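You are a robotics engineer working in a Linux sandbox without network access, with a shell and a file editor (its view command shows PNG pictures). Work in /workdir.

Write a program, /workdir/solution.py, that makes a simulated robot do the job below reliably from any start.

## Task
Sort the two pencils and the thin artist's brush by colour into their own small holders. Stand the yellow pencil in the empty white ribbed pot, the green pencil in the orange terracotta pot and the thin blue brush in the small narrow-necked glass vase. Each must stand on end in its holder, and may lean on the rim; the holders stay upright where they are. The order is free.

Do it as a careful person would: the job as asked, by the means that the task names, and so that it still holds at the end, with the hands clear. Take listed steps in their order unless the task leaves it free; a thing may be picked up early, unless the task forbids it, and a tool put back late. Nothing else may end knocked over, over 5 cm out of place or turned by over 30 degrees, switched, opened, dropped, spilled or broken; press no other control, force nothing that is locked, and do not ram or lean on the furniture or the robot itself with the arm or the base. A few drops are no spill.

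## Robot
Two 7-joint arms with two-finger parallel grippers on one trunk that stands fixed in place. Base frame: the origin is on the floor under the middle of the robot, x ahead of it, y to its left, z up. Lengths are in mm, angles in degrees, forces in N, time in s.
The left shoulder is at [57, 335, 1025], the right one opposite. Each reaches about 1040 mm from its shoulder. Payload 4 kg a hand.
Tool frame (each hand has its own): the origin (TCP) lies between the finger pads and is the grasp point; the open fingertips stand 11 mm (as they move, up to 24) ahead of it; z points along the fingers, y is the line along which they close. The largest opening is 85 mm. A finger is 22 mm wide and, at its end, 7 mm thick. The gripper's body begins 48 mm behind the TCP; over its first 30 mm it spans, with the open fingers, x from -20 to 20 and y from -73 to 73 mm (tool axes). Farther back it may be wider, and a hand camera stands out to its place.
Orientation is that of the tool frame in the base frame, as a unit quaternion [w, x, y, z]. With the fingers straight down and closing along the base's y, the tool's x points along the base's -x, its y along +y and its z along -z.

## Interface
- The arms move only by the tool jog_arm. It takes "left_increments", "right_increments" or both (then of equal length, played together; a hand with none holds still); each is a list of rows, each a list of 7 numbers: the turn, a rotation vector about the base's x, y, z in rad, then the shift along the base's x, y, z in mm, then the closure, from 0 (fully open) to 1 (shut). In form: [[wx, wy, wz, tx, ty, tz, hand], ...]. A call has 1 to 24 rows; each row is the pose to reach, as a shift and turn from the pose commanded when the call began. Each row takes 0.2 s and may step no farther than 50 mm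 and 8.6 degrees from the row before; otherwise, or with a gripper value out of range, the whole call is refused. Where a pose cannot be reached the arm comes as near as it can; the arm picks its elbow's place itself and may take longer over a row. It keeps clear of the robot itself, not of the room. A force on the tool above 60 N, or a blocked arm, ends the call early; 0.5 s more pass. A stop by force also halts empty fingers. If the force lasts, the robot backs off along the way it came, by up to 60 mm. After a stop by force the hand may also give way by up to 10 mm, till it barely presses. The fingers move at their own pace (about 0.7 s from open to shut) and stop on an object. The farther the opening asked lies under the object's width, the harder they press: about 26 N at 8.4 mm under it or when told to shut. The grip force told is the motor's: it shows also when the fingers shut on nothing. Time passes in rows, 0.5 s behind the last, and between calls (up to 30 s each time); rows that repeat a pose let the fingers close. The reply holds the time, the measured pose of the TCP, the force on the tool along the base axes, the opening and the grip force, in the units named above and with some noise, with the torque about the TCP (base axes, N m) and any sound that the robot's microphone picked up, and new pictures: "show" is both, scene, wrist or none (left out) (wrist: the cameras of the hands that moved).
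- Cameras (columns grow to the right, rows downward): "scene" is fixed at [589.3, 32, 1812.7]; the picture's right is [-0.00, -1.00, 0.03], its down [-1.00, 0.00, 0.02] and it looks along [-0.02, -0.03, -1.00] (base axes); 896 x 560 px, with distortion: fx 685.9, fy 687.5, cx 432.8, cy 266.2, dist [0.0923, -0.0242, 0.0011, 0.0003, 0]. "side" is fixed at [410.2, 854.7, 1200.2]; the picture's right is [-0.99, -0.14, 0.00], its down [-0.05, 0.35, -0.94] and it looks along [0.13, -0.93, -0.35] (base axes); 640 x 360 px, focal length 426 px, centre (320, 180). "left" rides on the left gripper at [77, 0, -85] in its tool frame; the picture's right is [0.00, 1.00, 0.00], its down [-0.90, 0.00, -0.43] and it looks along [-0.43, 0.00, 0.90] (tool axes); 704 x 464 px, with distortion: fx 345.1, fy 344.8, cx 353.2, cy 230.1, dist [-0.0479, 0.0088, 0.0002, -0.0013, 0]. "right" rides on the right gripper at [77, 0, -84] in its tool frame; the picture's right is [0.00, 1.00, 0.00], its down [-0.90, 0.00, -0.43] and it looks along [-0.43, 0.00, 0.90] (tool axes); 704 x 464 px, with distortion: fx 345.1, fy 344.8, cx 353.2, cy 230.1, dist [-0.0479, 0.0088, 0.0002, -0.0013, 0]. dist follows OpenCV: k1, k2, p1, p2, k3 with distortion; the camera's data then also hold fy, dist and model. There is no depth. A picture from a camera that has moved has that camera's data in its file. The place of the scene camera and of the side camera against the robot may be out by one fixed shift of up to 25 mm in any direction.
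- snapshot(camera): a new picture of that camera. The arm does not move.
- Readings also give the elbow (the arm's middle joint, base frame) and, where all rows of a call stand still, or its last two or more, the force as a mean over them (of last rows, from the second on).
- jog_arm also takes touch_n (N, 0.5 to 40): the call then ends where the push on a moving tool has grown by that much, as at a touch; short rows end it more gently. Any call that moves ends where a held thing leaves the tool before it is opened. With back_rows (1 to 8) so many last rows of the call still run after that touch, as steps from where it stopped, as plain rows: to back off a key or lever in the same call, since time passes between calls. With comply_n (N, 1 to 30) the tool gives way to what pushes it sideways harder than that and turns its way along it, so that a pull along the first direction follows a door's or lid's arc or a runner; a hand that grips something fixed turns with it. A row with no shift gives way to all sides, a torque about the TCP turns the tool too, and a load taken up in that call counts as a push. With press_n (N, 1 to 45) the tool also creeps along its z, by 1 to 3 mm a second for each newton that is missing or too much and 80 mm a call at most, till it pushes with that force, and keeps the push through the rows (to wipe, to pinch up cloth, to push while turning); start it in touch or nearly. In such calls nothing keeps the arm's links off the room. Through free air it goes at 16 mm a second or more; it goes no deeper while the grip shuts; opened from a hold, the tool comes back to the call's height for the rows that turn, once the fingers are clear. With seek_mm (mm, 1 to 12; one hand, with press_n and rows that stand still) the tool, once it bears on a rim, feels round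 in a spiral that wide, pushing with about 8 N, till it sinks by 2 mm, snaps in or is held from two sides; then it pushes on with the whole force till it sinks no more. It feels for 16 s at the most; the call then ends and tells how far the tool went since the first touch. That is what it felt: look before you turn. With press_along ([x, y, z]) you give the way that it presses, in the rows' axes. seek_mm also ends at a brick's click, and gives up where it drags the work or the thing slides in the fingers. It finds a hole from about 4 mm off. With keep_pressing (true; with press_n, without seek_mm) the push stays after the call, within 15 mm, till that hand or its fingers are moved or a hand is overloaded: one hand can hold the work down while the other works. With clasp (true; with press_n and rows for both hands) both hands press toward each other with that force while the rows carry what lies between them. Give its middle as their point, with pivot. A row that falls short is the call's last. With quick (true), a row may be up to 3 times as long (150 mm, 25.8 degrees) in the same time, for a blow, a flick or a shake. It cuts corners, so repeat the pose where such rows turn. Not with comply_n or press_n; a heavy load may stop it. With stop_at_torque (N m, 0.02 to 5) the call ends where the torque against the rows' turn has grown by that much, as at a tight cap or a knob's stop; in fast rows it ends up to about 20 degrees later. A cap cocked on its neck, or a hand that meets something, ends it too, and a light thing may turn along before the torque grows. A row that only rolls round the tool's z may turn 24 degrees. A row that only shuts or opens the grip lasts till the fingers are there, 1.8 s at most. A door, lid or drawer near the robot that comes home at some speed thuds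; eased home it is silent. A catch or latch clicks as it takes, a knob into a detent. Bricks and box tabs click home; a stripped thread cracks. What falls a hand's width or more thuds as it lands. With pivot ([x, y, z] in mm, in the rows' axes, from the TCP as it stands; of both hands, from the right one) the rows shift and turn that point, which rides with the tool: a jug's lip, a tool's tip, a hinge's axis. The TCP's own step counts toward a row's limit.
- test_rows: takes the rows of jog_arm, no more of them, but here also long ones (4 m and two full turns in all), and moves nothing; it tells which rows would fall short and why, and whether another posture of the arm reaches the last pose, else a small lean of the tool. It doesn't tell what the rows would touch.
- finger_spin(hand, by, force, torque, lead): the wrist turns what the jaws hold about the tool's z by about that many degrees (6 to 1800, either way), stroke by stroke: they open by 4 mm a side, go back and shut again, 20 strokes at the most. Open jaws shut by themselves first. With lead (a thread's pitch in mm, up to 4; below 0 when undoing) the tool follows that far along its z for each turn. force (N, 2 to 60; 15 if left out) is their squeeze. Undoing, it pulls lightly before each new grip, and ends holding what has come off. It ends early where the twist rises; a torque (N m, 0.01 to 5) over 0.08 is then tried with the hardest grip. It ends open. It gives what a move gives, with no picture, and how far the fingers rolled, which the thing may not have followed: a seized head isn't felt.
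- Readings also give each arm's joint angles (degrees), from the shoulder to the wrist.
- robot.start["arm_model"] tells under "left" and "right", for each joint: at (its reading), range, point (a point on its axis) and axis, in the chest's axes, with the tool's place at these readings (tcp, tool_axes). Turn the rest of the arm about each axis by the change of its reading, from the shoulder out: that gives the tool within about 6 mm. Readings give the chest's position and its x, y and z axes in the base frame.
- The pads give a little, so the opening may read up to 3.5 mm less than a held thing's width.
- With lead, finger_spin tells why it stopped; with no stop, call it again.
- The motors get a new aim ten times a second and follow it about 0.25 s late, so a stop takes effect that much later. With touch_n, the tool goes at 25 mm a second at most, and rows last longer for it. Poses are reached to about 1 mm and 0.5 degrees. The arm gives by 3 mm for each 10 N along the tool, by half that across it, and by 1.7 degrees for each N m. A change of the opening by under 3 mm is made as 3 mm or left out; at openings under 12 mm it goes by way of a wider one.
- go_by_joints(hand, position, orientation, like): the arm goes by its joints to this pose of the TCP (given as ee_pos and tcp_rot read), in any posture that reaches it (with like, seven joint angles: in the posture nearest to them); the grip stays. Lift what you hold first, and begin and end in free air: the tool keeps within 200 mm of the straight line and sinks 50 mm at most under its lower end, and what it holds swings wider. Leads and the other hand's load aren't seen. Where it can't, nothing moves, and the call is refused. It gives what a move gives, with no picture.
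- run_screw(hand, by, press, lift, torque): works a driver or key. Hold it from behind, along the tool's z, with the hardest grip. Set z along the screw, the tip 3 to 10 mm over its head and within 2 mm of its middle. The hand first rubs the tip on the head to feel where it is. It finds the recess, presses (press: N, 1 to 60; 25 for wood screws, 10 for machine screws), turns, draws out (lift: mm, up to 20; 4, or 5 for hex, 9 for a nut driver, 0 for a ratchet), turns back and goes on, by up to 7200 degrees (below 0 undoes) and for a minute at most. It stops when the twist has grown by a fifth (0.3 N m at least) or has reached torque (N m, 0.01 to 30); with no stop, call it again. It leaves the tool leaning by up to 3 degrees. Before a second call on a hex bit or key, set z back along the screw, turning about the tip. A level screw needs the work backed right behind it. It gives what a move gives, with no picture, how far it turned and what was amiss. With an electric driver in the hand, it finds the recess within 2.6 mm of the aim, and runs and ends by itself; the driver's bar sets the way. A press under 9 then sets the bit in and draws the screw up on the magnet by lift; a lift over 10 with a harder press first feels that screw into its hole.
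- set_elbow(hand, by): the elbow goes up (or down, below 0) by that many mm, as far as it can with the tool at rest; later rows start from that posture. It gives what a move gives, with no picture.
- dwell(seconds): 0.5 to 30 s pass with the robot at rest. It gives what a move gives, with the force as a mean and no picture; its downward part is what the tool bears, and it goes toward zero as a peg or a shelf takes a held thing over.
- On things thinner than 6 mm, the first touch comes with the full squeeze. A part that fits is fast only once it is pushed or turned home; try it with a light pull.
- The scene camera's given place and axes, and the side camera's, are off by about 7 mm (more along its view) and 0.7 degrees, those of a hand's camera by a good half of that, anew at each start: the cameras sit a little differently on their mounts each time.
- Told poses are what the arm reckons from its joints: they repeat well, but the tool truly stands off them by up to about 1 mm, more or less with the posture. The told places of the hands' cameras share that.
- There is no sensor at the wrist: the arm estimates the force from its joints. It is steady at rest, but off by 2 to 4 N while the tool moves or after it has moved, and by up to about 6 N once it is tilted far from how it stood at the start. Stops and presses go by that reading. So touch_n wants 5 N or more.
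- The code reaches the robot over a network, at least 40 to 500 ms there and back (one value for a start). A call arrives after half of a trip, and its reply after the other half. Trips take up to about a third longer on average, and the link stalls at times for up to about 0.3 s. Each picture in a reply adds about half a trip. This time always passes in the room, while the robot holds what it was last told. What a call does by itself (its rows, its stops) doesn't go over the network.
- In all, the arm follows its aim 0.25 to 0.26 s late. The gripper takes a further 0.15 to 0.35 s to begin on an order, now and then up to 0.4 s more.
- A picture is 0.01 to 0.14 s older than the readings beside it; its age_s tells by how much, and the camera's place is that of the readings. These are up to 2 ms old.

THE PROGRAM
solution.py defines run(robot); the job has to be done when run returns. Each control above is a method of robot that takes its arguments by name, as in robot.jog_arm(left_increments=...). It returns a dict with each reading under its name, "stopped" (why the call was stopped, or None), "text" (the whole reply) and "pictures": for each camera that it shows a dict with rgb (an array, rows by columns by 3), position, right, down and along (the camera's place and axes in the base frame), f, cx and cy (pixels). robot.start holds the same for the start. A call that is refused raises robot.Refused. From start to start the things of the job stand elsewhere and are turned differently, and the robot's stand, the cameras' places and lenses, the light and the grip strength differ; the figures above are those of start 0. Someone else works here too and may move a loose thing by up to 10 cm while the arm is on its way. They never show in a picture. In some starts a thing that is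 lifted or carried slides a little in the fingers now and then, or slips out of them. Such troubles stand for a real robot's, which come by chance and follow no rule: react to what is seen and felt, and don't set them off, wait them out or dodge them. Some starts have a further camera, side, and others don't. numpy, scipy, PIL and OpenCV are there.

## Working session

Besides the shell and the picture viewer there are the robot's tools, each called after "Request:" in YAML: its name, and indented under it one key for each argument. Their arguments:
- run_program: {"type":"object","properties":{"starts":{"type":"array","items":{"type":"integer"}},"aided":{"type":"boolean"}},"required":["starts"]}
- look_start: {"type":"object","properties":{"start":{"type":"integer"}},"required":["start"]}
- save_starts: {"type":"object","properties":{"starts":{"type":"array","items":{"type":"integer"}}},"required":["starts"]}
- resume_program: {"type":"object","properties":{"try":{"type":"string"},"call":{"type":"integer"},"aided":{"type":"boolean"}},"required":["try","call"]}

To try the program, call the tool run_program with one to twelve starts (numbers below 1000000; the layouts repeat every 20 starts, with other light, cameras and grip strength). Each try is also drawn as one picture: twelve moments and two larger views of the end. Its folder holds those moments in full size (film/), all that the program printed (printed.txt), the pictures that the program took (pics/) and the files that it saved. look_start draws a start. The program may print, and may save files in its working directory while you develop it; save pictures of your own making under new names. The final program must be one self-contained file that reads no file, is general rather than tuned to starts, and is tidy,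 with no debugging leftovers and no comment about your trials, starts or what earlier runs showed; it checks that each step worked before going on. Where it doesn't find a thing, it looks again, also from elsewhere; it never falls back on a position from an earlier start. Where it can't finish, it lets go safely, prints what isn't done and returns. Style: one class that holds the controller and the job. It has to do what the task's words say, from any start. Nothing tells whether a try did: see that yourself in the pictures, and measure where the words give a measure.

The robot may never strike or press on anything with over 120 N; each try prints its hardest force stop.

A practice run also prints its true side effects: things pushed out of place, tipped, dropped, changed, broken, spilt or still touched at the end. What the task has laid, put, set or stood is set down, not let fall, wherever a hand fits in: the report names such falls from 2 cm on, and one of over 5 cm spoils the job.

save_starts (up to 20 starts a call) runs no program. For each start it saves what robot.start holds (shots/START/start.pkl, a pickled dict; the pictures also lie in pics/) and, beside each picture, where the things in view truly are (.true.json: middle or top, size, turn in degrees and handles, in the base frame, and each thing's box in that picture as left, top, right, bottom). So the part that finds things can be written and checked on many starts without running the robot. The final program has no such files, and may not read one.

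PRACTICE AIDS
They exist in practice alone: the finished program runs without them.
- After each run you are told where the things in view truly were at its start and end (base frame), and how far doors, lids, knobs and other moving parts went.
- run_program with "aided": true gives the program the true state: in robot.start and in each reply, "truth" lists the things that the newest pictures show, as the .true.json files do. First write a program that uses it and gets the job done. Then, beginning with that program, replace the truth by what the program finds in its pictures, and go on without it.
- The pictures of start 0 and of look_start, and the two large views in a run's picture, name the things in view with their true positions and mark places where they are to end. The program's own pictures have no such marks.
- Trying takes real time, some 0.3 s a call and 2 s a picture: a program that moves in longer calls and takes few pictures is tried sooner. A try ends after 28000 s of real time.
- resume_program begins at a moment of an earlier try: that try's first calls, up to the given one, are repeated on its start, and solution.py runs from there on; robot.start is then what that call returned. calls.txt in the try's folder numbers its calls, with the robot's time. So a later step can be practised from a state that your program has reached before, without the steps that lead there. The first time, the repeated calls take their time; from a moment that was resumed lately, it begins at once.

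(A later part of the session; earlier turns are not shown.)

```bash
cd /workdir/dev && cat build.sh && wc -l p*.py && cat p1_head.py p2_cam.py
```

```text
cd /workdir; cat dev/p1_head.py dev/p2_cam.py dev/p3_find.py dev/p4_ctl.py dev/p5_job.py dev/p6_job.py > dev/lib.py
cat dev/lib.py "$@" > solution.py; python3 -m py_compile solution.py
  187 p1_head.py
  168 p2_cam.py
  255 p3_find.py
  294 p4_ctl.py
  171 p5_job.py
  353 p6_job.py
 1428 total
"""Stand two pencils and an artist's brush in their holders.

The three cameras are calibrated against each other on the grain of the table, and stereo
pairs from the hands give a map of the clutter. One hand pinches a stick near its upper end
and turns it upright over the holder; the other hand's camera measures how the stick sits in
the fingers and where the mouth is, while the stick is lowered and set down.

Lengths are in mm and angles in degrees, in the base frame unless said otherwise.
"""
import contextlib
import itertools
from types import SimpleNamespace as Record

import cv2
import numpy as np
from scipy import ndimage
from scipy.optimize import least_squares
from scipy.spatial.transform import Rotation

TABLE = 760.0
UP = np.array([0.0, 0.0, 1.0])
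SIDE = {"left": 1, "right": -1}
OTHER = {"left": "right", "right": "left"}
CAMERAS = ("left", "right", "scene")
FULL_OPENING = 85.0
FINGERTIP = 24.0
PAD_HALF = 11.0
CAMERA_AT = np.array([77.0, 0.0, -85.0])
PINCH_AT = np.array([0.0, 0.0, 19.0])
PINCH = 24.0
FETCH = 30.0
RELEASE = 40.0
HOVER = 100.0
ATTEMPTS = 9
SEARCH_PLACES = [(540, 230), (540, -230), (780, 130), (780, -180), (960, 0)]
CELL = 8.0
ROOM_CORNER = np.array([200.0, -1000.0, 720.0])
ROOM_CELLS = (160, 250, 100)

# Holders: heights of rim and floor; radii of the rim's ridge, of the mouth and of the floor;
# the outline as stacked cylinders (radius, top); how well a stick must be lined up (play); and
# the lean and the foot's offset from the middle with which it comes to rest against the rim.
WHITE_POT = dict(name="white ribbed pot", tint="grey", rim=852.0, floor=765.5, ring=51.0, mouth=49.0,
                 base=42.0, outline=[(56, 853)], play=2.0, lean=7.7, offset=33.0)
CLAY_POT = dict(name="terracotta pot", tint="clay", rim=857.0, floor=766.0, ring=56.0, mouth=52.0,
                base=37.0, outline=[(59, 858)], play=2.0, lean=10.4, offset=31.0)
VASE = dict(name="glass vase", tint=None, rim=909.0, floor=772.0, ring=10.8, mouth=8.0,
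            base=24.0, outline=[(35, 815), (24, 845), (13, 910)], play=1.3, lean=0.0, offset=0.0)

# Sticks: whole length, the painted part and the place of the grip, all measured from the
# blunt end (the eraser, or the tail of the handle); and how much paint may be too faint to see.
PENCIL = dict(length=174.0, paint=(24.0, 160.0), grip=140.0, faint=14.0, radius=3.8, reversible=True)
BRUSH = dict(length=224.0, paint=(0.0, 164.5), grip=163.0, faint=60.0, radius=4.6, reversible=False)
JOBS = [(dict(PENCIL, name="yellow pencil", tint="yellow"), WHITE_POT),
        (dict(PENCIL, name="green pencil", tint="green"), CLAY_POT),
        (dict(BRUSH, name="blue brush", tint="blue"), VASE)]


# ---------------------------------------------------------------------------- geometry

def unit(v):
    v = np.asarray(v, float)
    return v / np.maximum(np.linalg.norm(v, axis=-1, keepdims=True), 1e-9)


def turn(axis, degrees):
    """Rotation matrices about one axis, for one angle or an array of them."""
    x, y, z = unit(axis)
    k = np.array([[0, -z, y], [z, 0, -x], [-y, x, 0]])
    a = np.radians(degrees)[..., None, None]
    return np.eye(3) + np.sin(a) * k + (1 - np.cos(a)) * (k @ k)


def heading(degrees):
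    a = np.radians(degrees)
    return np.array([np.cos(a), np.sin(a), 0.0])


def bearing(v):
    return np.degrees(np.arctan2(v[..., 1], v[..., 0]))


def wrap(degrees):
    return (degrees + 180) % 360 - 180


def angle_between(a, b):
    return float(np.degrees(np.arccos(np.clip(unit(a) @ unit(b), -1, 1))))


def hand_axes(yaw, pitch):
    """Tool axes with the camera's side toward yaw and the fingers raised from straight down
    toward that side by pitch."""
    return turn(UP, yaw) @ turn([0, -1, 0], pitch) @ np.diag([1.0, -1.0, -1.0])


def hand_spheres(opening):
    """Spheres (x, y, z, radius) in the tool frame that cover the hand; the fingers come first."""
    fingers = [(0, s * (opening / 2 + 6), z, 12) for s in (1, -1) for z in (12, -4, -20)]
    links = [(0, s * y, z, 18) for s in (1, -1)
             for y, z in ((34 + opening / 4, -48), (52 + opening / 12, -70), (26, -85))]
    rest = [(0, 0, -62, 22), (0, 0, -125, 41), (-40, 0, -106, 29), (79, 0, -105, 22),
            (52, 0, -120, 14), (56, 24, -157, 27), (56, -24, -157, 27), (0, 0, -175, 43),
            (0, 0, -215, 43), (0, 0, -255, 47), (0, 0, -310, 68)]
    return np.array(fingers + links + rest, float)


def grid(origin, across, down, columns, rows):
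    return (np.asarray(origin, float) + np.arange(rows)[:, None, None] * np.asarray(down, float)
            + np.arange(columns)[None, :, None] * np.asarray(across, float))


def level_grid(corner, size, z, step):
    """Points of a level rectangle: rows run along x, columns along y."""
    return grid((corner[0], corner[1], z), (0, step, 0), (step, 0, 0),
                int(size[1] / step) + 1, int(size[0] / step) + 1)


# ---------------------------------------------------------------------------- kinematics

def make_arm(model, chest, chest_axes):
    arm = Record(at=np.array(model["at"]), limits=np.array(model["range"]),
                 points=chest + np.array(model["point"]) @ chest_axes,
                 axes=np.array(model["axis"]) @ chest_axes,
                 tcp=chest + np.array(model["tcp"]) @ chest_axes,
                 tool=Rotation.from_matrix((np.array(model["tool_axes"]) @ chest_axes).T).as_matrix())
    tcp, arm.upright_tool, points, axes = forward(arm, np.zeros(7))
    arm.signs = np.sign(axes[:, 1] + axes[:, 2])
    arm.shoulder = np.array([points[0, 0], points[0, 1], points[1, 2]])
    arm.lengths = np.diff([points[1, 2], points[3, 2], points[5, 2], tcp[2]])
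    return arm


def forward(arm, q):
    """Tool position and axes, and each joint's point and axis, for joint angles (..., 7)."""
    rot = np.broadcast_to(np.eye(3), q.shape[:-1] + (3, 3))
    shift = np.zeros(q.shape[:-1] + (3,))
    points, axes = [], []
    for i in range(7):
        points.append(rot @ arm.points[i] + shift)
        axes.append(rot @ arm.axes[i])
        rot = rot @ turn(arm.axes[i], q[..., i] - arm.at[i])
        shift = points[-1] - rot @ arm.points[i]
    return rot @ arm.tcp + shift, rot @ arm.tool, np.stack(points, -2), np.stack(axes, -2)


def postures(arm, p, rot):
    """Joint angles (n, k, 7), elbows (n, k, 3) and costs (n, k) of k postures for n poses.

    The small side offsets of the links are left out. The cost is infinite out of reach, and
    grows near the joints' ends, near full stretch and as the elbow swings away from the top."""
    upper, fore, hand = arm.lengths
    swivel, back, flip = (a.ravel() for a in np.meshgrid(np.arange(-60, 61, 15), (0, 1), (0, 1)))
    line = (p - hand * rot[:, :, 2] - arm.shoulder)[:, None]
    span = np.linalg.norm(line, axis=-1, keepdims=True)
    way = line / span
    along = (span ** 2 + upper ** 2 - fore ** 2) / (2 * span)
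    top = unit(UP - way * way[..., 2:])
    a = np.radians(swivel)[:, None]
    elbow = way * along + np.sqrt(np.maximum(upper ** 2 - along ** 2, 0)) * (
        top * np.cos(a) + np.cross(way, top) * np.sin(a))
    frame, q = np.eye(3), []
    for link, other_way in ((elbow, back), (line - elbow, 0), (rot[:, None, :, 2], flip)):
        local = (unit(link)[..., None, :] @ frame)[..., 0, :]
        q.append(wrap(bearing(local) + 180 * other_way))
        q.append(np.degrees(np.arccos(np.clip(local[..., 2], -1, 1))) * (1 - 2 * other_way))
        frame = frame @ turn(UP, q[-2]) @ turn([0, 1, 0], q[-1])
    rest = np.swapaxes(frame, -1, -2) @ (rot @ arm.upright_tool.T)[:, None]
    q = np.stack(q + [bearing(rest[..., 0])], -1) * arm.signs
    margin = np.minimum(q - arm.limits[:, 0], arm.limits[:, 1] - q)
    cost = ((np.maximum(22 - margin, 0) / 10) ** 2).sum(-1) + (swivel / 50) ** 2
    cost += (q[..., 2] / 120) ** 2 + (q[..., 0] / 150) ** 2 + (q[..., 4] / 200) ** 2
    spare = upper + fore - span[..., 0]
    cost += (np.maximum(45 - spare, 0) / 20) ** 2
    cost[(margin.min(-1) < 4) | (along[..., 0] > upper) | (spare < 8)] = np.inf
    return q, arm.shoulder + elbow, cost


def arm_spheres(arm, p, rot, elbow, opening):
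    """Centres (..., s, 3) and radii (s) of spheres that cover the hand and the arm."""
    hand = hand_spheres(opening)
    centres = p[..., None, :] + hand[:, :3] @ np.swapaxes(rot, -1, -2)
    wrist, elbow = centres[..., -1:, :], elbow[..., None, :]
    t = np.array([0.25, 0.5, 0.75, 1.0])[:, None]
    links = [wrist + t * (elbow - wrist), elbow + t * (arm.shoulder - elbow)]
    return (np.concatenate([centres] + links, -2),
            np.r_[hand[:, 3], 52, 52, 58, 72, 62, 58, 58, 70])


# ---------------------------------------------------------------------------- cameras

def make_view(picture, camera):
    axes = np.column_stack([picture["right"], picture["down"], picture["along"]])
    view = Record(camera=camera, rgb=np.ascontiguousarray(picture["rgb"], dtype=np.uint8),
                  told_position=np.array(picture["position"], float),
                  told_axes=Rotation.from_matrix(axes).as_matrix(),
                  focal=np.array([picture["f"], picture.get("fy", picture["f"])]),
                  centre=np.array([picture["cx"], picture["cy"]]),
                  dist=np.array(picture.get("dist", np.zeros(5)), float))
    view.clear = np.zeros(view.rgb.shape[:2], np.uint8)
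    view.clear[2:-2, 2:-2] = 255
    if camera != "scene":
        finger = np.array([(95, 30), (165, 30), (235, 110), (400, 150), (400, 260), (0, 260),
                           (0, 205), (125, 205), (95, 120)])
        for side in (1, -1):
            cv2.fillPoly(view.clear, [(finger * (side, 1) + view.centre).astype(np.int32)], 0)
    mount(view, np.zeros(6))
    return view


def mount(view, error):
    """Correct the camera's told place by a shift and a turn in its own axes."""
    view.position = view.told_position + view.told_axes @ error[:3]
    view.axes = view.told_axes @ Rotation.from_rotvec(np.radians(error[3:6])).as_matrix()


def project(view, points):
    local = (np.asarray(points, float) - view.position) @ view.axes
    depth = np.maximum(local[..., 2], 1e-3)
    x, y = local[..., 0] / depth, local[..., 1] / depth
    outside = x * x + y * y > 2.2
    r2 = np.minimum(x * x + y * y, 2.2)
    k1, k2, p1, p2, k3 = view.dist
    gain = 1 + r2 * (k1 + r2 * (k2 + r2 * k3))
    pixels = np.stack([x * gain + 2 * p1 * x * y + p2 * (r2 + 2 * x * x),
                       y * gain + 2 * p2 * x * y + p1 * (r2 + 2 * y * y)], -1)
    return np.where(outside[..., None], -1e4, pixels * view.focal + view.centre)


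def sample(view, points, image):
    """The image's values at a grid of points in the room, and where the camera sees them."""
    pixels = project(view, points).astype(np.float32)
    values = cv2.remap(image, pixels, None, cv2.INTER_LINEAR, borderMode=cv2.BORDER_REPLICATE)
    return values, cv2.remap(view.clear, pixels, None, cv2.INTER_NEAREST) > 0


def footprint(view, points):
    """Length on a level plane that one pixel covers at these points."""
    sight = view.position - points
    return (sight ** 2).sum(-1) / np.maximum(sight[..., 2], 1) / view.focal[0]


def log_grey(view):
    return np.log(cv2.cvtColor(view.rgb, cv2.COLOR_RGB2GRAY).astype(np.float32) + 12)


def grain_map(view, points):
    grey, seen = sample(view, points, log_grey(view))
    grain = cv2.GaussianBlur(grey, (0, 0), 1) - cv2.GaussianBlur(grey, (0, 0), 5)
    return np.clip(grain, -0.08, 0.08), seen & (footprint(view, points) < 3.6)


def match_grain(first, second, reach, spacing, half=20):
    """Cells of the first map, and how far off (in cells) the second shows the same grain."""
    both = cv2.erode((first[1] & second[1]).astype(np.uint8), np.ones((2 * half + 13,) * 2, np.uint8))
    wide = half + reach
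    cells, offsets = [], []
    for r in range(wide, both.shape[0] - wide, spacing):
        for c in range(wide, both.shape[1] - wide, spacing):
            if not both[r, c]:
                continue
            score = cv2.matchTemplate(second[0][r - wide:r + wide + 1, c - wide:c + wide + 1],
                                      first[0][r - half:r + half + 1, c - half:c + half + 1],
                                      cv2.TM_CCOEFF_NORMED)
            peak = find_peak(score, sharpness=0.006)
            if peak is not None and score.max() > 0.6:
                cells.append((r, c))
                offsets.append(peak - reach)
    return np.array(cells), np.array(offsets)


def find_peak(score, sharpness=0.0):
    """Row and column of a map's highest point, between cells; None if blunt or at the edge."""
    r, c = np.unravel_index(np.argmax(score), score.shape)
    if not (0 < r < score.shape[0] - 1 and 0 < c < score.shape[1] - 1):
        return None
    n = score[r - 1:r + 2, c - 1:c + 2].astype(float)
    slope = np.array([n[2, 1] - n[0, 1], n[1, 2] - n[1, 0]]) / 2
    mixed = (n[2, 2] + n[0, 0] - n[0, 2] - n[2, 0]) / 4
    bend = np.array([[n[2, 1] + n[0, 1] - 2 * n[1, 1], mixed],
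                     [mixed, n[1, 2] + n[1, 0] - 2 * n[1, 1]]])
    if np.linalg.eigvalsh(bend)[1] >= -sharpness:
        return None
    return np.array([r, c]) - np.clip(np.linalg.solve(bend, slope), -1, 1)


def calibrate(views):
    """Mounting errors of the cameras that make all views agree on the table's grain, and the
    typical disagreement that is left."""
    step = 1.25
    points = level_grid((300, -700), (850, 1400), TABLE, step)
    spread = np.array([3, 3, 3, 0.4, 0.4, 0.4] * 2 + [15, 15, 15, 0.8, 0.8, 0.8])
    errors, pairs = np.zeros(18), []

    def apply(errors):
        for view in views:
            mount(view, errors.reshape(3, 6)[CAMERAS.index(view.camera)])

    def hit(view, rays):
        rays = rays @ view.axes.T
        return view.position[:2] + rays[:, :2] * (TABLE - view.position[2]) / rays[:, 2:]

    def gaps(errors):
        apply(errors)
        return [hit(a, rays_a) - hit(b, rays_b) for a, rays_a, b, rays_b in pairs]

    for reach, spacing, scales in ((40, 48, (20, 8, 3, 1.5)), (5, 30, (1.5, 1.0))):
        apply(errors)
        maps, pairs = [grain_map(view, points) for view in views], []
        for i, a in enumerate(views):
            for j, b in enumerate(views[:i]):
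                cells, offsets = match_grain(maps[i], maps[j], reach, spacing)
                if len(cells) >= 6:
                    here = points[cells[:, 0], cells[:, 1]]
                    there = here + np.pad(offsets * step, ((0, 0), (0, 1)))
                    pairs.append((a, (here - a.position) @ a.axes, b, (there - b.position) @ b.axes))
        if len(pairs) < 6:
            return errors.reshape(3, 6), np.inf
        for scale in scales:
            weights = [1 / (1 + (g ** 2).sum(1, keepdims=True) / scale ** 2) for g in gaps(errors)]
            weights = [w * min(1, np.sqrt(8 / (w ** 2).sum())) for w in weights]
            errors = least_squares(
                lambda e: np.concatenate([(g * w).ravel() for g, w in zip(gaps(e), weights)]
                                         + [e / spread]), errors, method="lm").x
    return errors.reshape(3, 6), np.median(np.linalg.norm(np.vstack(gaps(errors)), axis=1))


def stereo_points(a, b):
    """Points of the room from two pictures taken side by side."""
    if (b.position - a.position) @ a.axes[:, 0] < 0:
        a, b = b, a
    base, focal, widest = np.linalg.norm(b.position - a.position), a.focal[0], 96
    across = unit(b.position - a.position)
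    down = unit(np.cross(a.axes[:, 2], across))
    rows, columns = a.clear.shape
    rays = grid(np.cross(across, down) - (across * (columns / 2 + widest) + down * rows / 2) / focal,
                across / focal, down / focal, columns + 2 * widest, rows)
    images, seen = zip(*(sample(v, v.position + 500 * rays,
                                cv2.GaussianBlur(np.uint8(np.sqrt(v.rgb * 255.0)), (0, 0), 0.7))
                         for v in (a, b)))
    seen = [ndimage.minimum_filter(s, 9) for s in seen]
    matcher = cv2.StereoSGBM_create(0, widest, 7, P1=600, P2=2400, disp12MaxDiff=1,
                                    uniquenessRatio=12, speckleWindowSize=120, speckleRange=1,
                                    mode=cv2.STEREO_SGBM_MODE_HH)
    shift = matcher.compute(*images) / 16.0
    mirrored = matcher.compute(*(np.ascontiguousarray(i[:, ::-1]) for i in images[::-1]))[:, ::-1] / 16.0
    r, c = np.indices(shift.shape)
    c = np.clip(np.round(c - shift).astype(int), 0, c.max())
    good = (shift > 8) & seen[0] & seen[1][r, c] & (np.abs(mirrored[r, c] - shift) < 1)
    shift, rays = shift[good], rays[good]
    excess = shift - focal * base * rays[:, 2] / (TABLE - a.position[2])
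    if (np.abs(excess) < 2).sum() > 2000:
        bias = np.median(excess[np.abs(excess) < 2])
        shift -= np.median(excess[np.abs(excess - bias) < 0.6])
    return a.position + rays * (focal * base / shift)[:, None]
```

```bash
cd /workdir/dev && cat p3_find.py
```

```text
# ---------------------------------------------------------------------------- finding things

def tint_map(view, tint):
    """Per pixel, how strongly it shows a colour: about 0.2 on the paint, 0 or less on wood."""
    r, g, b = np.moveaxis(cv2.GaussianBlur(view.rgb, (0, 0), 0.6) * np.float32(view.gain), -1, 0)
    excess = {"yellow": lambda: np.minimum(2 * g - r - b, 2.5 * (r - b) - 2 * (g - b)),
              "green": lambda: g - np.maximum(r, b),
              "blue": lambda: b - np.maximum(r, g),
              "clay": lambda: r + b - 2 * g - 2 * np.maximum(b - 0.8 * g, 0),
              "grey": lambda: 0.7 * (np.minimum(r, np.minimum(g, b)) * 1.8 - np.maximum(r, np.maximum(g, b))),
              "wood": lambda: np.minimum(r - g, g - b),
              "pale": lambda: b - g}[tint]()
    return excess / (r + g + b + 30)


def strongest_line(image, points, view, length, through=None):
    """The straight run of thin colour that best fills a length: its middle and direction."""
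    values, seen = sample(view, points, image)
    across, down = points[0, 1] - points[0, 0], points[1, 0] - points[0, 0]
    step = np.linalg.norm(across)
    disc = cv2.getStructuringElement(cv2.MORPH_ELLIPSE, (int(8 / step) * 2 + 1,) * 2)
    thin = np.minimum(cv2.morphologyEx(values, cv2.MORPH_TOPHAT, disc), values + 0.02)
    r, c = np.nonzero((thin > 0.055) & seen)
    if len(r) * step ** 2 < 100:
        return None
    found, best = None, 0
    for a in np.radians(np.arange(0, 180, 1.5)):
        way = unit(across) * np.cos(a) + unit(down) * np.sin(a)
        side = unit(down) * np.cos(a) - unit(across) * np.sin(a)
        u, v = points[r, c] @ way, points[r, c] @ side
        u0, v0 = u.min() - length, v.min() - 8
        counts = np.zeros((int((v.max() - v0) / 2) + 5, int((u.max() + length - u0) / 6) + 1), np.float32)
        np.add.at(counts, (((v - v0) / 2).astype(int), ((u - u0) / 6).astype(int)), step ** 2)
        cover = cv2.blur(np.sqrt(np.minimum(cv2.blur(counts, (1, 3)) / 12, 1).clip(0)), (int(length / 12) * 2 + 1, 1))
        if through is not None:
            cover[np.abs(v0 + 2 * np.arange(len(cover)) - through @ side) > 25] = 0
        i, j = np.unravel_index(cover.argmax(), cover.shape)
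        if cover[i, j] > best:
            best, normal = cover[i, j], np.cross(way, side)
            found = (way * (u0 + 6 * j + 3) + side * (v0 + 2 * i + 1)
                     + normal * (points[0, 0] @ normal), way)
    return found


def trace_paint(view, stick, points, through=None):
    """The painted part of a stick on the plane of a grid of points.

    Gives its two ends, whether each is seen to end there, and the mass of colour along it."""
    image = tint_map(view, stick["tint"])
    length = stick["paint"][1] - stick["paint"][0]
    line = strongest_line(image, points, view, length, through)
    if line is None:
        return None
    middle, way = line
    normal = unit(np.cross(points[0, 1] - points[0, 0], points[1, 0] - points[0, 0]))
    along, across = np.arange(-length, length), np.arange(-13, 13.1, 0.5)
    for _ in range(3):
        side = np.cross(normal, way)
        strip = middle + along[:, None, None] * way + across[:, None] * side
        values, seen = sample(view, strip, image)
        values = cv2.blur(values, (1, 3))
        flanks = np.maximum(values[:, :7].mean(1), values[:, -7:].mean(1))
        core = values[:, 16:-16].max(1)
        seen = seen[:, 20:-20].all(1)
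        strength = np.minimum(core - flanks, core + 0.03) * seen
        level = np.percentile(strength[np.abs(along) < length / 2], 75)
        painted = strength > max(0.4 * level, 0.035)
        runs, count = ndimage.label(ndimage.binary_closing(painted, np.ones(11)) | painted)
        if not count:
            return None
        run = runs == 1 + np.bincount(runs[painted]).argmax() - 1
        used = run & painted
        if used.sum() < 40:
            return None
        body = np.maximum(values - ((core + np.maximum(flanks, -0.1)) / 2)[:, None], 0)[:, 8:-8]
        centres = body @ across[8:-8] / (body.sum(1) + 1e-6)
        weights = np.ones(used.sum())
        for _ in range(4):
            slope, offset = np.polyfit(along[used], centres[used], 1, w=weights)
            weights = 1 / np.hypot(1, (centres[used] - offset - slope * along[used]) / 0.4)
        first, last = np.nonzero(run)[0][[0, -1]]
        ends = middle + along[[first, last], None] * (way + slope * side) + offset * side
        middle, way = ends.mean(0), unit(way + slope * side)
    plain = seen & (flanks < 0.4 * level)
    return Record(ends=ends, length=np.linalg.norm(ends[1] - ends[0]), level=level,
                  cover=used.sum() / run.sum(), masses=body[run].sum(1),
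                  closed=[first > 8 and plain[first - 8:first].all(),
                          last < len(along) - 9 and plain[last:last + 9].all()])


def find_lying(view, stick, near=None):
    """A stick lying on the table and seen whole: its blunt end and the way to its other end."""
    z = TABLE + stick["radius"]
    points = (level_grid((280, -650), (800, 1300), z, 1.5) if near is None
              else level_grid(near[:2] - 190, (380, 380), z, 1.0))
    paint = trace_paint(view, stick, points)
    start, stop = stick["paint"]
    if paint is None or paint.cover < 0.8 or not -stick["faint"] < paint.length - (stop - start) < 14:
        return None
    way = unit(paint.ends[1] - paint.ends[0])
    flanks = np.linspace(*paint.ends, 30) + np.array([[[10]], [[-10]]]) * np.cross(UP, way)
    if (sample(view, flanks, tint_map(view, "wood"))[0] > 0.03).mean(1).min() < 0.4:
        return None
    if stick["reversible"]:
        beyond = np.arange(3, 21)[:, None] * way
        pale = sample(view, np.array([paint.ends[0] - beyond, paint.ends[1] + beyond]),
                      tint_map(view, "pale"))[0].mean(1)
        way *= 1 if pale[0] > pale[1] else -1
        blunt = paint.ends.mean(0) - way * (start + stop) / 2
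    else:
        third = len(paint.masses) // 3
        forwards = paint.masses[:third].mean() < paint.masses[-third:].mean()
        way *= 1 if forwards else -1
        blunt = paint.ends[int(forwards)] - way * stop
    middle = blunt + way * stick["length"] / 2
    return Record(blunt=blunt, way=way, middle=middle, flat=True, blur=float(footprint(view, middle)))


def find_agreed(views, stick):
    """A lying stick on which two views agree, as the sharpest of them shows it; or None."""
    found = [lying for lying in (find_lying(view, stick) for view in views) if lying is not None]
    agreed = [a for a in found if any(
        b is not a and np.linalg.norm(a.middle - b.middle) < 10 and angle_between(a.way, b.way) < 5 for b in found)]
    return min(agreed, default=None, key=lambda lying: lying.blur)


def thin_colour(view, stick, near):
    """Per pixel, from 0 to 1, how clearly it shows a thin line of the stick's colour."""
    size = int(view.focal[0] * 9 / np.linalg.norm(near - view.position)) * 2 + 3
    image = tint_map(view, stick["tint"])
    thin = np.minimum(cv2.morphologyEx(image, cv2.MORPH_TOPHAT, np.ones((size, size))), image + 0.03)
    return np.clip(cv2.GaussianBlur(cv2.dilate(thin, np.ones((3, 3))), (0, 0), 1) / 0.08, 0, 1)


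def find_propped(views, stick, near):
    """A stick in any position, by the points of the room that three views show in its colour.

    Its upper end is taken for the point, and a hidden part is supposed to lie below."""
    points = np.vstack([level_grid(near[:2] - 210, (420, 420), z, 3) for z in np.arange(3, 200, 3) + TABLE])
    votes = sum(np.multiply(*sample(view, points, thin_colour(view, stick, near))) for view in views)
    cloud = points[votes > max(2.6, 0.8 * votes.max())]
    if len(cloud) < 20:
        return None
    best, inliers = 9, None
    for a, b in cloud[np.random.default_rng(0).integers(len(cloud), size=(500, 2))]:
        if 25 < np.linalg.norm(b - a) < 170:
            cells = ((cloud - (a + b) / 2) @ unit(b - a)) // 5
            aside = np.linalg.norm(np.cross(cloud - a, unit(b - a)), axis=1) + 100 * (np.abs(cells) > 30)
            thin = np.setdiff1d(cells[aside < 4], cells[(aside > 12) & (aside < 22)])
            if len(thin) > best:
                best, inliers = len(thin), cloud[(aside < 8) & np.isin(cells, thin)]
    if inliers is None:
        return None
    centre = inliers.mean(0)
    way = np.linalg.svd(inliers - centre, full_matrices=False)[2][0]
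    way *= np.copysign(1, way[2])
    blunt = centre + way * (np.percentile((inliers - centre) @ way, 98) - stick["paint"][1])
    return Record(blunt=blunt, way=way, middle=blunt + way * stick["length"] / 2, flat=False)


def rim_map(view, holder, points):
    """For each point of a level grid, how well the holder's rim shows round it (up to 1), and
    what share of that rim is in view."""
    step = np.linalg.norm(points[0, 1] - points[0, 0])
    gap = 2.8 if holder["tint"] is None else 4.5
    pad = int((holder["ring"] + gap) / step) + 2
    rows, columns = points.shape[:2]
    wide = grid(points[0, 0] - (pad * step, pad * step, 0), (0, step, 0), (step, 0, 0),
                columns + 2 * pad, rows + 2 * pad)
    grey, seen = sample(view, wide, log_grey(view))
    seen = np.float32(seen & (footprint(view, wide) < 1.2 * gap))

    def moved(image, radius, way):
        shift = np.float32([[1, 0, pad + radius * way[1] / step], [0, 1, pad + radius * way[0] / step]])
        return cv2.warpAffine(image, shift, (columns, rows), flags=cv2.INTER_LINEAR | cv2.WARP_INVERSE_MAP)

    if holder["tint"] is not None:
        tinted = np.clip(sample(view, wide, tint_map(view, holder["tint"]))[0] / 0.08, 0, 1)
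    total, share, colour = (np.zeros((rows, columns), np.float32) for _ in range(3))
    for way in map(heading, range(0, 360, 12)):
        inner, on, outer = (moved(grey, holder["ring"] + d, way) for d in (-gap, 0, gap))
        here = moved(seen, holder["ring"], way)
        if holder["tint"] is None:
            total += here * np.tanh(np.maximum(np.minimum(inner, outer) - on, -0.03) / 0.2)
        else:
            colour_step = moved(tinted, holder["ring"], way) - moved(tinted, holder["ring"] + gap, way)
            outside = np.maximum(np.tanh((on - outer) / 0.15), 1.5 * colour_step - 0.5)
            total += here * (np.tanh((on - inner) / 0.15) + outside) / 2
            colour += here * moved(tinted, 0.8 * holder["ring"], way)
        share += here
    score = total / np.maximum(share, 20)
    if holder["tint"] is not None:
        score *= np.clip(2.5 * colour / np.maximum(share, 1) - 1, 0, 1)
    return score, share / 30


def find_rim(views, holder, near=None, reach=130):
    """The middle of the holder's rim as the views agree on it, or None."""
    step = 1.0 if holder["tint"] is None else 2.0
    points = (level_grid((300, -700), (850, 1300), holder["rim"], step) if near is None
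              else level_grid(near[:2] - reach, (2 * reach,) * 2, holder["rim"], step))
    votes = np.zeros(points.shape[:2], np.float32)
    for view in views:
        score, share = rim_map(view, holder, points)
        votes += (cv2.dilate(score, np.ones((3, 3))) - 0.2) * (share > 0.6)
    centre = points[np.unravel_index(votes.argmax(), votes.shape)]
    points = level_grid(centre[:2] - 6, (12, 12), holder["rim"], 0.5)
    information, weighted, scores = np.zeros((2, 2)), np.zeros(2), []
    for view in views:
        score, share = rim_map(view, holder, points)
        peak = find_peak(score)
        if peak is None or score.max() < 0.4 or share.mean() < 0.6:
            continue
        sight = centre - view.position
        way = unit(sight)
        weight = (np.eye(3) - np.outer(way, way))[:2, :2] * score.max() / (1 + (sight @ sight) / 300 ** 2)
        information += weight
        weighted += weight @ (points[0, 0, :2] + 0.5 * peak)
        scores.append(float(score.max()))
    if not scores:
        return None
    return Record(centre=np.r_[np.linalg.solve(information, weighted), holder["rim"]], count=len(scores))


def find_standing(views, stick, holder, rim):
    """Foot and top of the stick if two views show it standing in the holder, else None.

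    Lines across the rim are tried too, so that a stick which lies there isn't mistaken."""
    slack = holder["mouth"] - stick["radius"]
    ring = np.array([heading(a) for a in np.arange(0, 360, 4 if slack > 10 else 45)])
    feet = level_grid(-np.full(2, holder["base"]), (2 * holder["base"],) * 2, 0, holder["base"] / 7)
    feet = feet[np.linalg.norm(feet, axis=-1) <= holder["base"]] + (rim[0], rim[1], holder["floor"])
    feet = np.vstack([feet, rim + 8 * UP + (holder["mouth"] + 35) * ring])
    ways = unit(rim + slack * ring - feet[:, None]).reshape(-1, 3)
    feet = np.repeat(feet, len(ring), axis=0)
    start, stop = stick["paint"]
    along = np.linspace(start + 4 if stick["reversible"] else 70, stop - 6, 24)
    points = feet[:, None] + along[:, None] * ways[:, None]
    scores = []
    for view in views:
        values, weights = sample(view, points, thin_colour(view, stick, rim))
        if holder["tint"] is not None:
            # Inside a pot the paint shows only through the mouth, and in the pot's own colour.
            sight = view.position - points
            crossing = points + sight * ((rim[2] - points[..., 2]) / sight[..., 2])[..., None]
            through_mouth = np.linalg.norm(crossing - rim, axis=-1) < holder["mouth"]
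            weights = weights * np.where(points[..., 2] > rim[2] - 5, 1, 0.25 * through_mouth)
        scores.append((values * weights).sum(1) / (weights.sum(1) + 1))
    scores = np.sort(scores, axis=0)[::-1]
    best = (scores[1] + 0.3 * scores.sum(0)).argmax()
    if scores[1, best] < 0.6 or feet[best, 2] > rim[2]:
        return None
    return feet[best], feet[best] + stick["length"] * ways[best]
```

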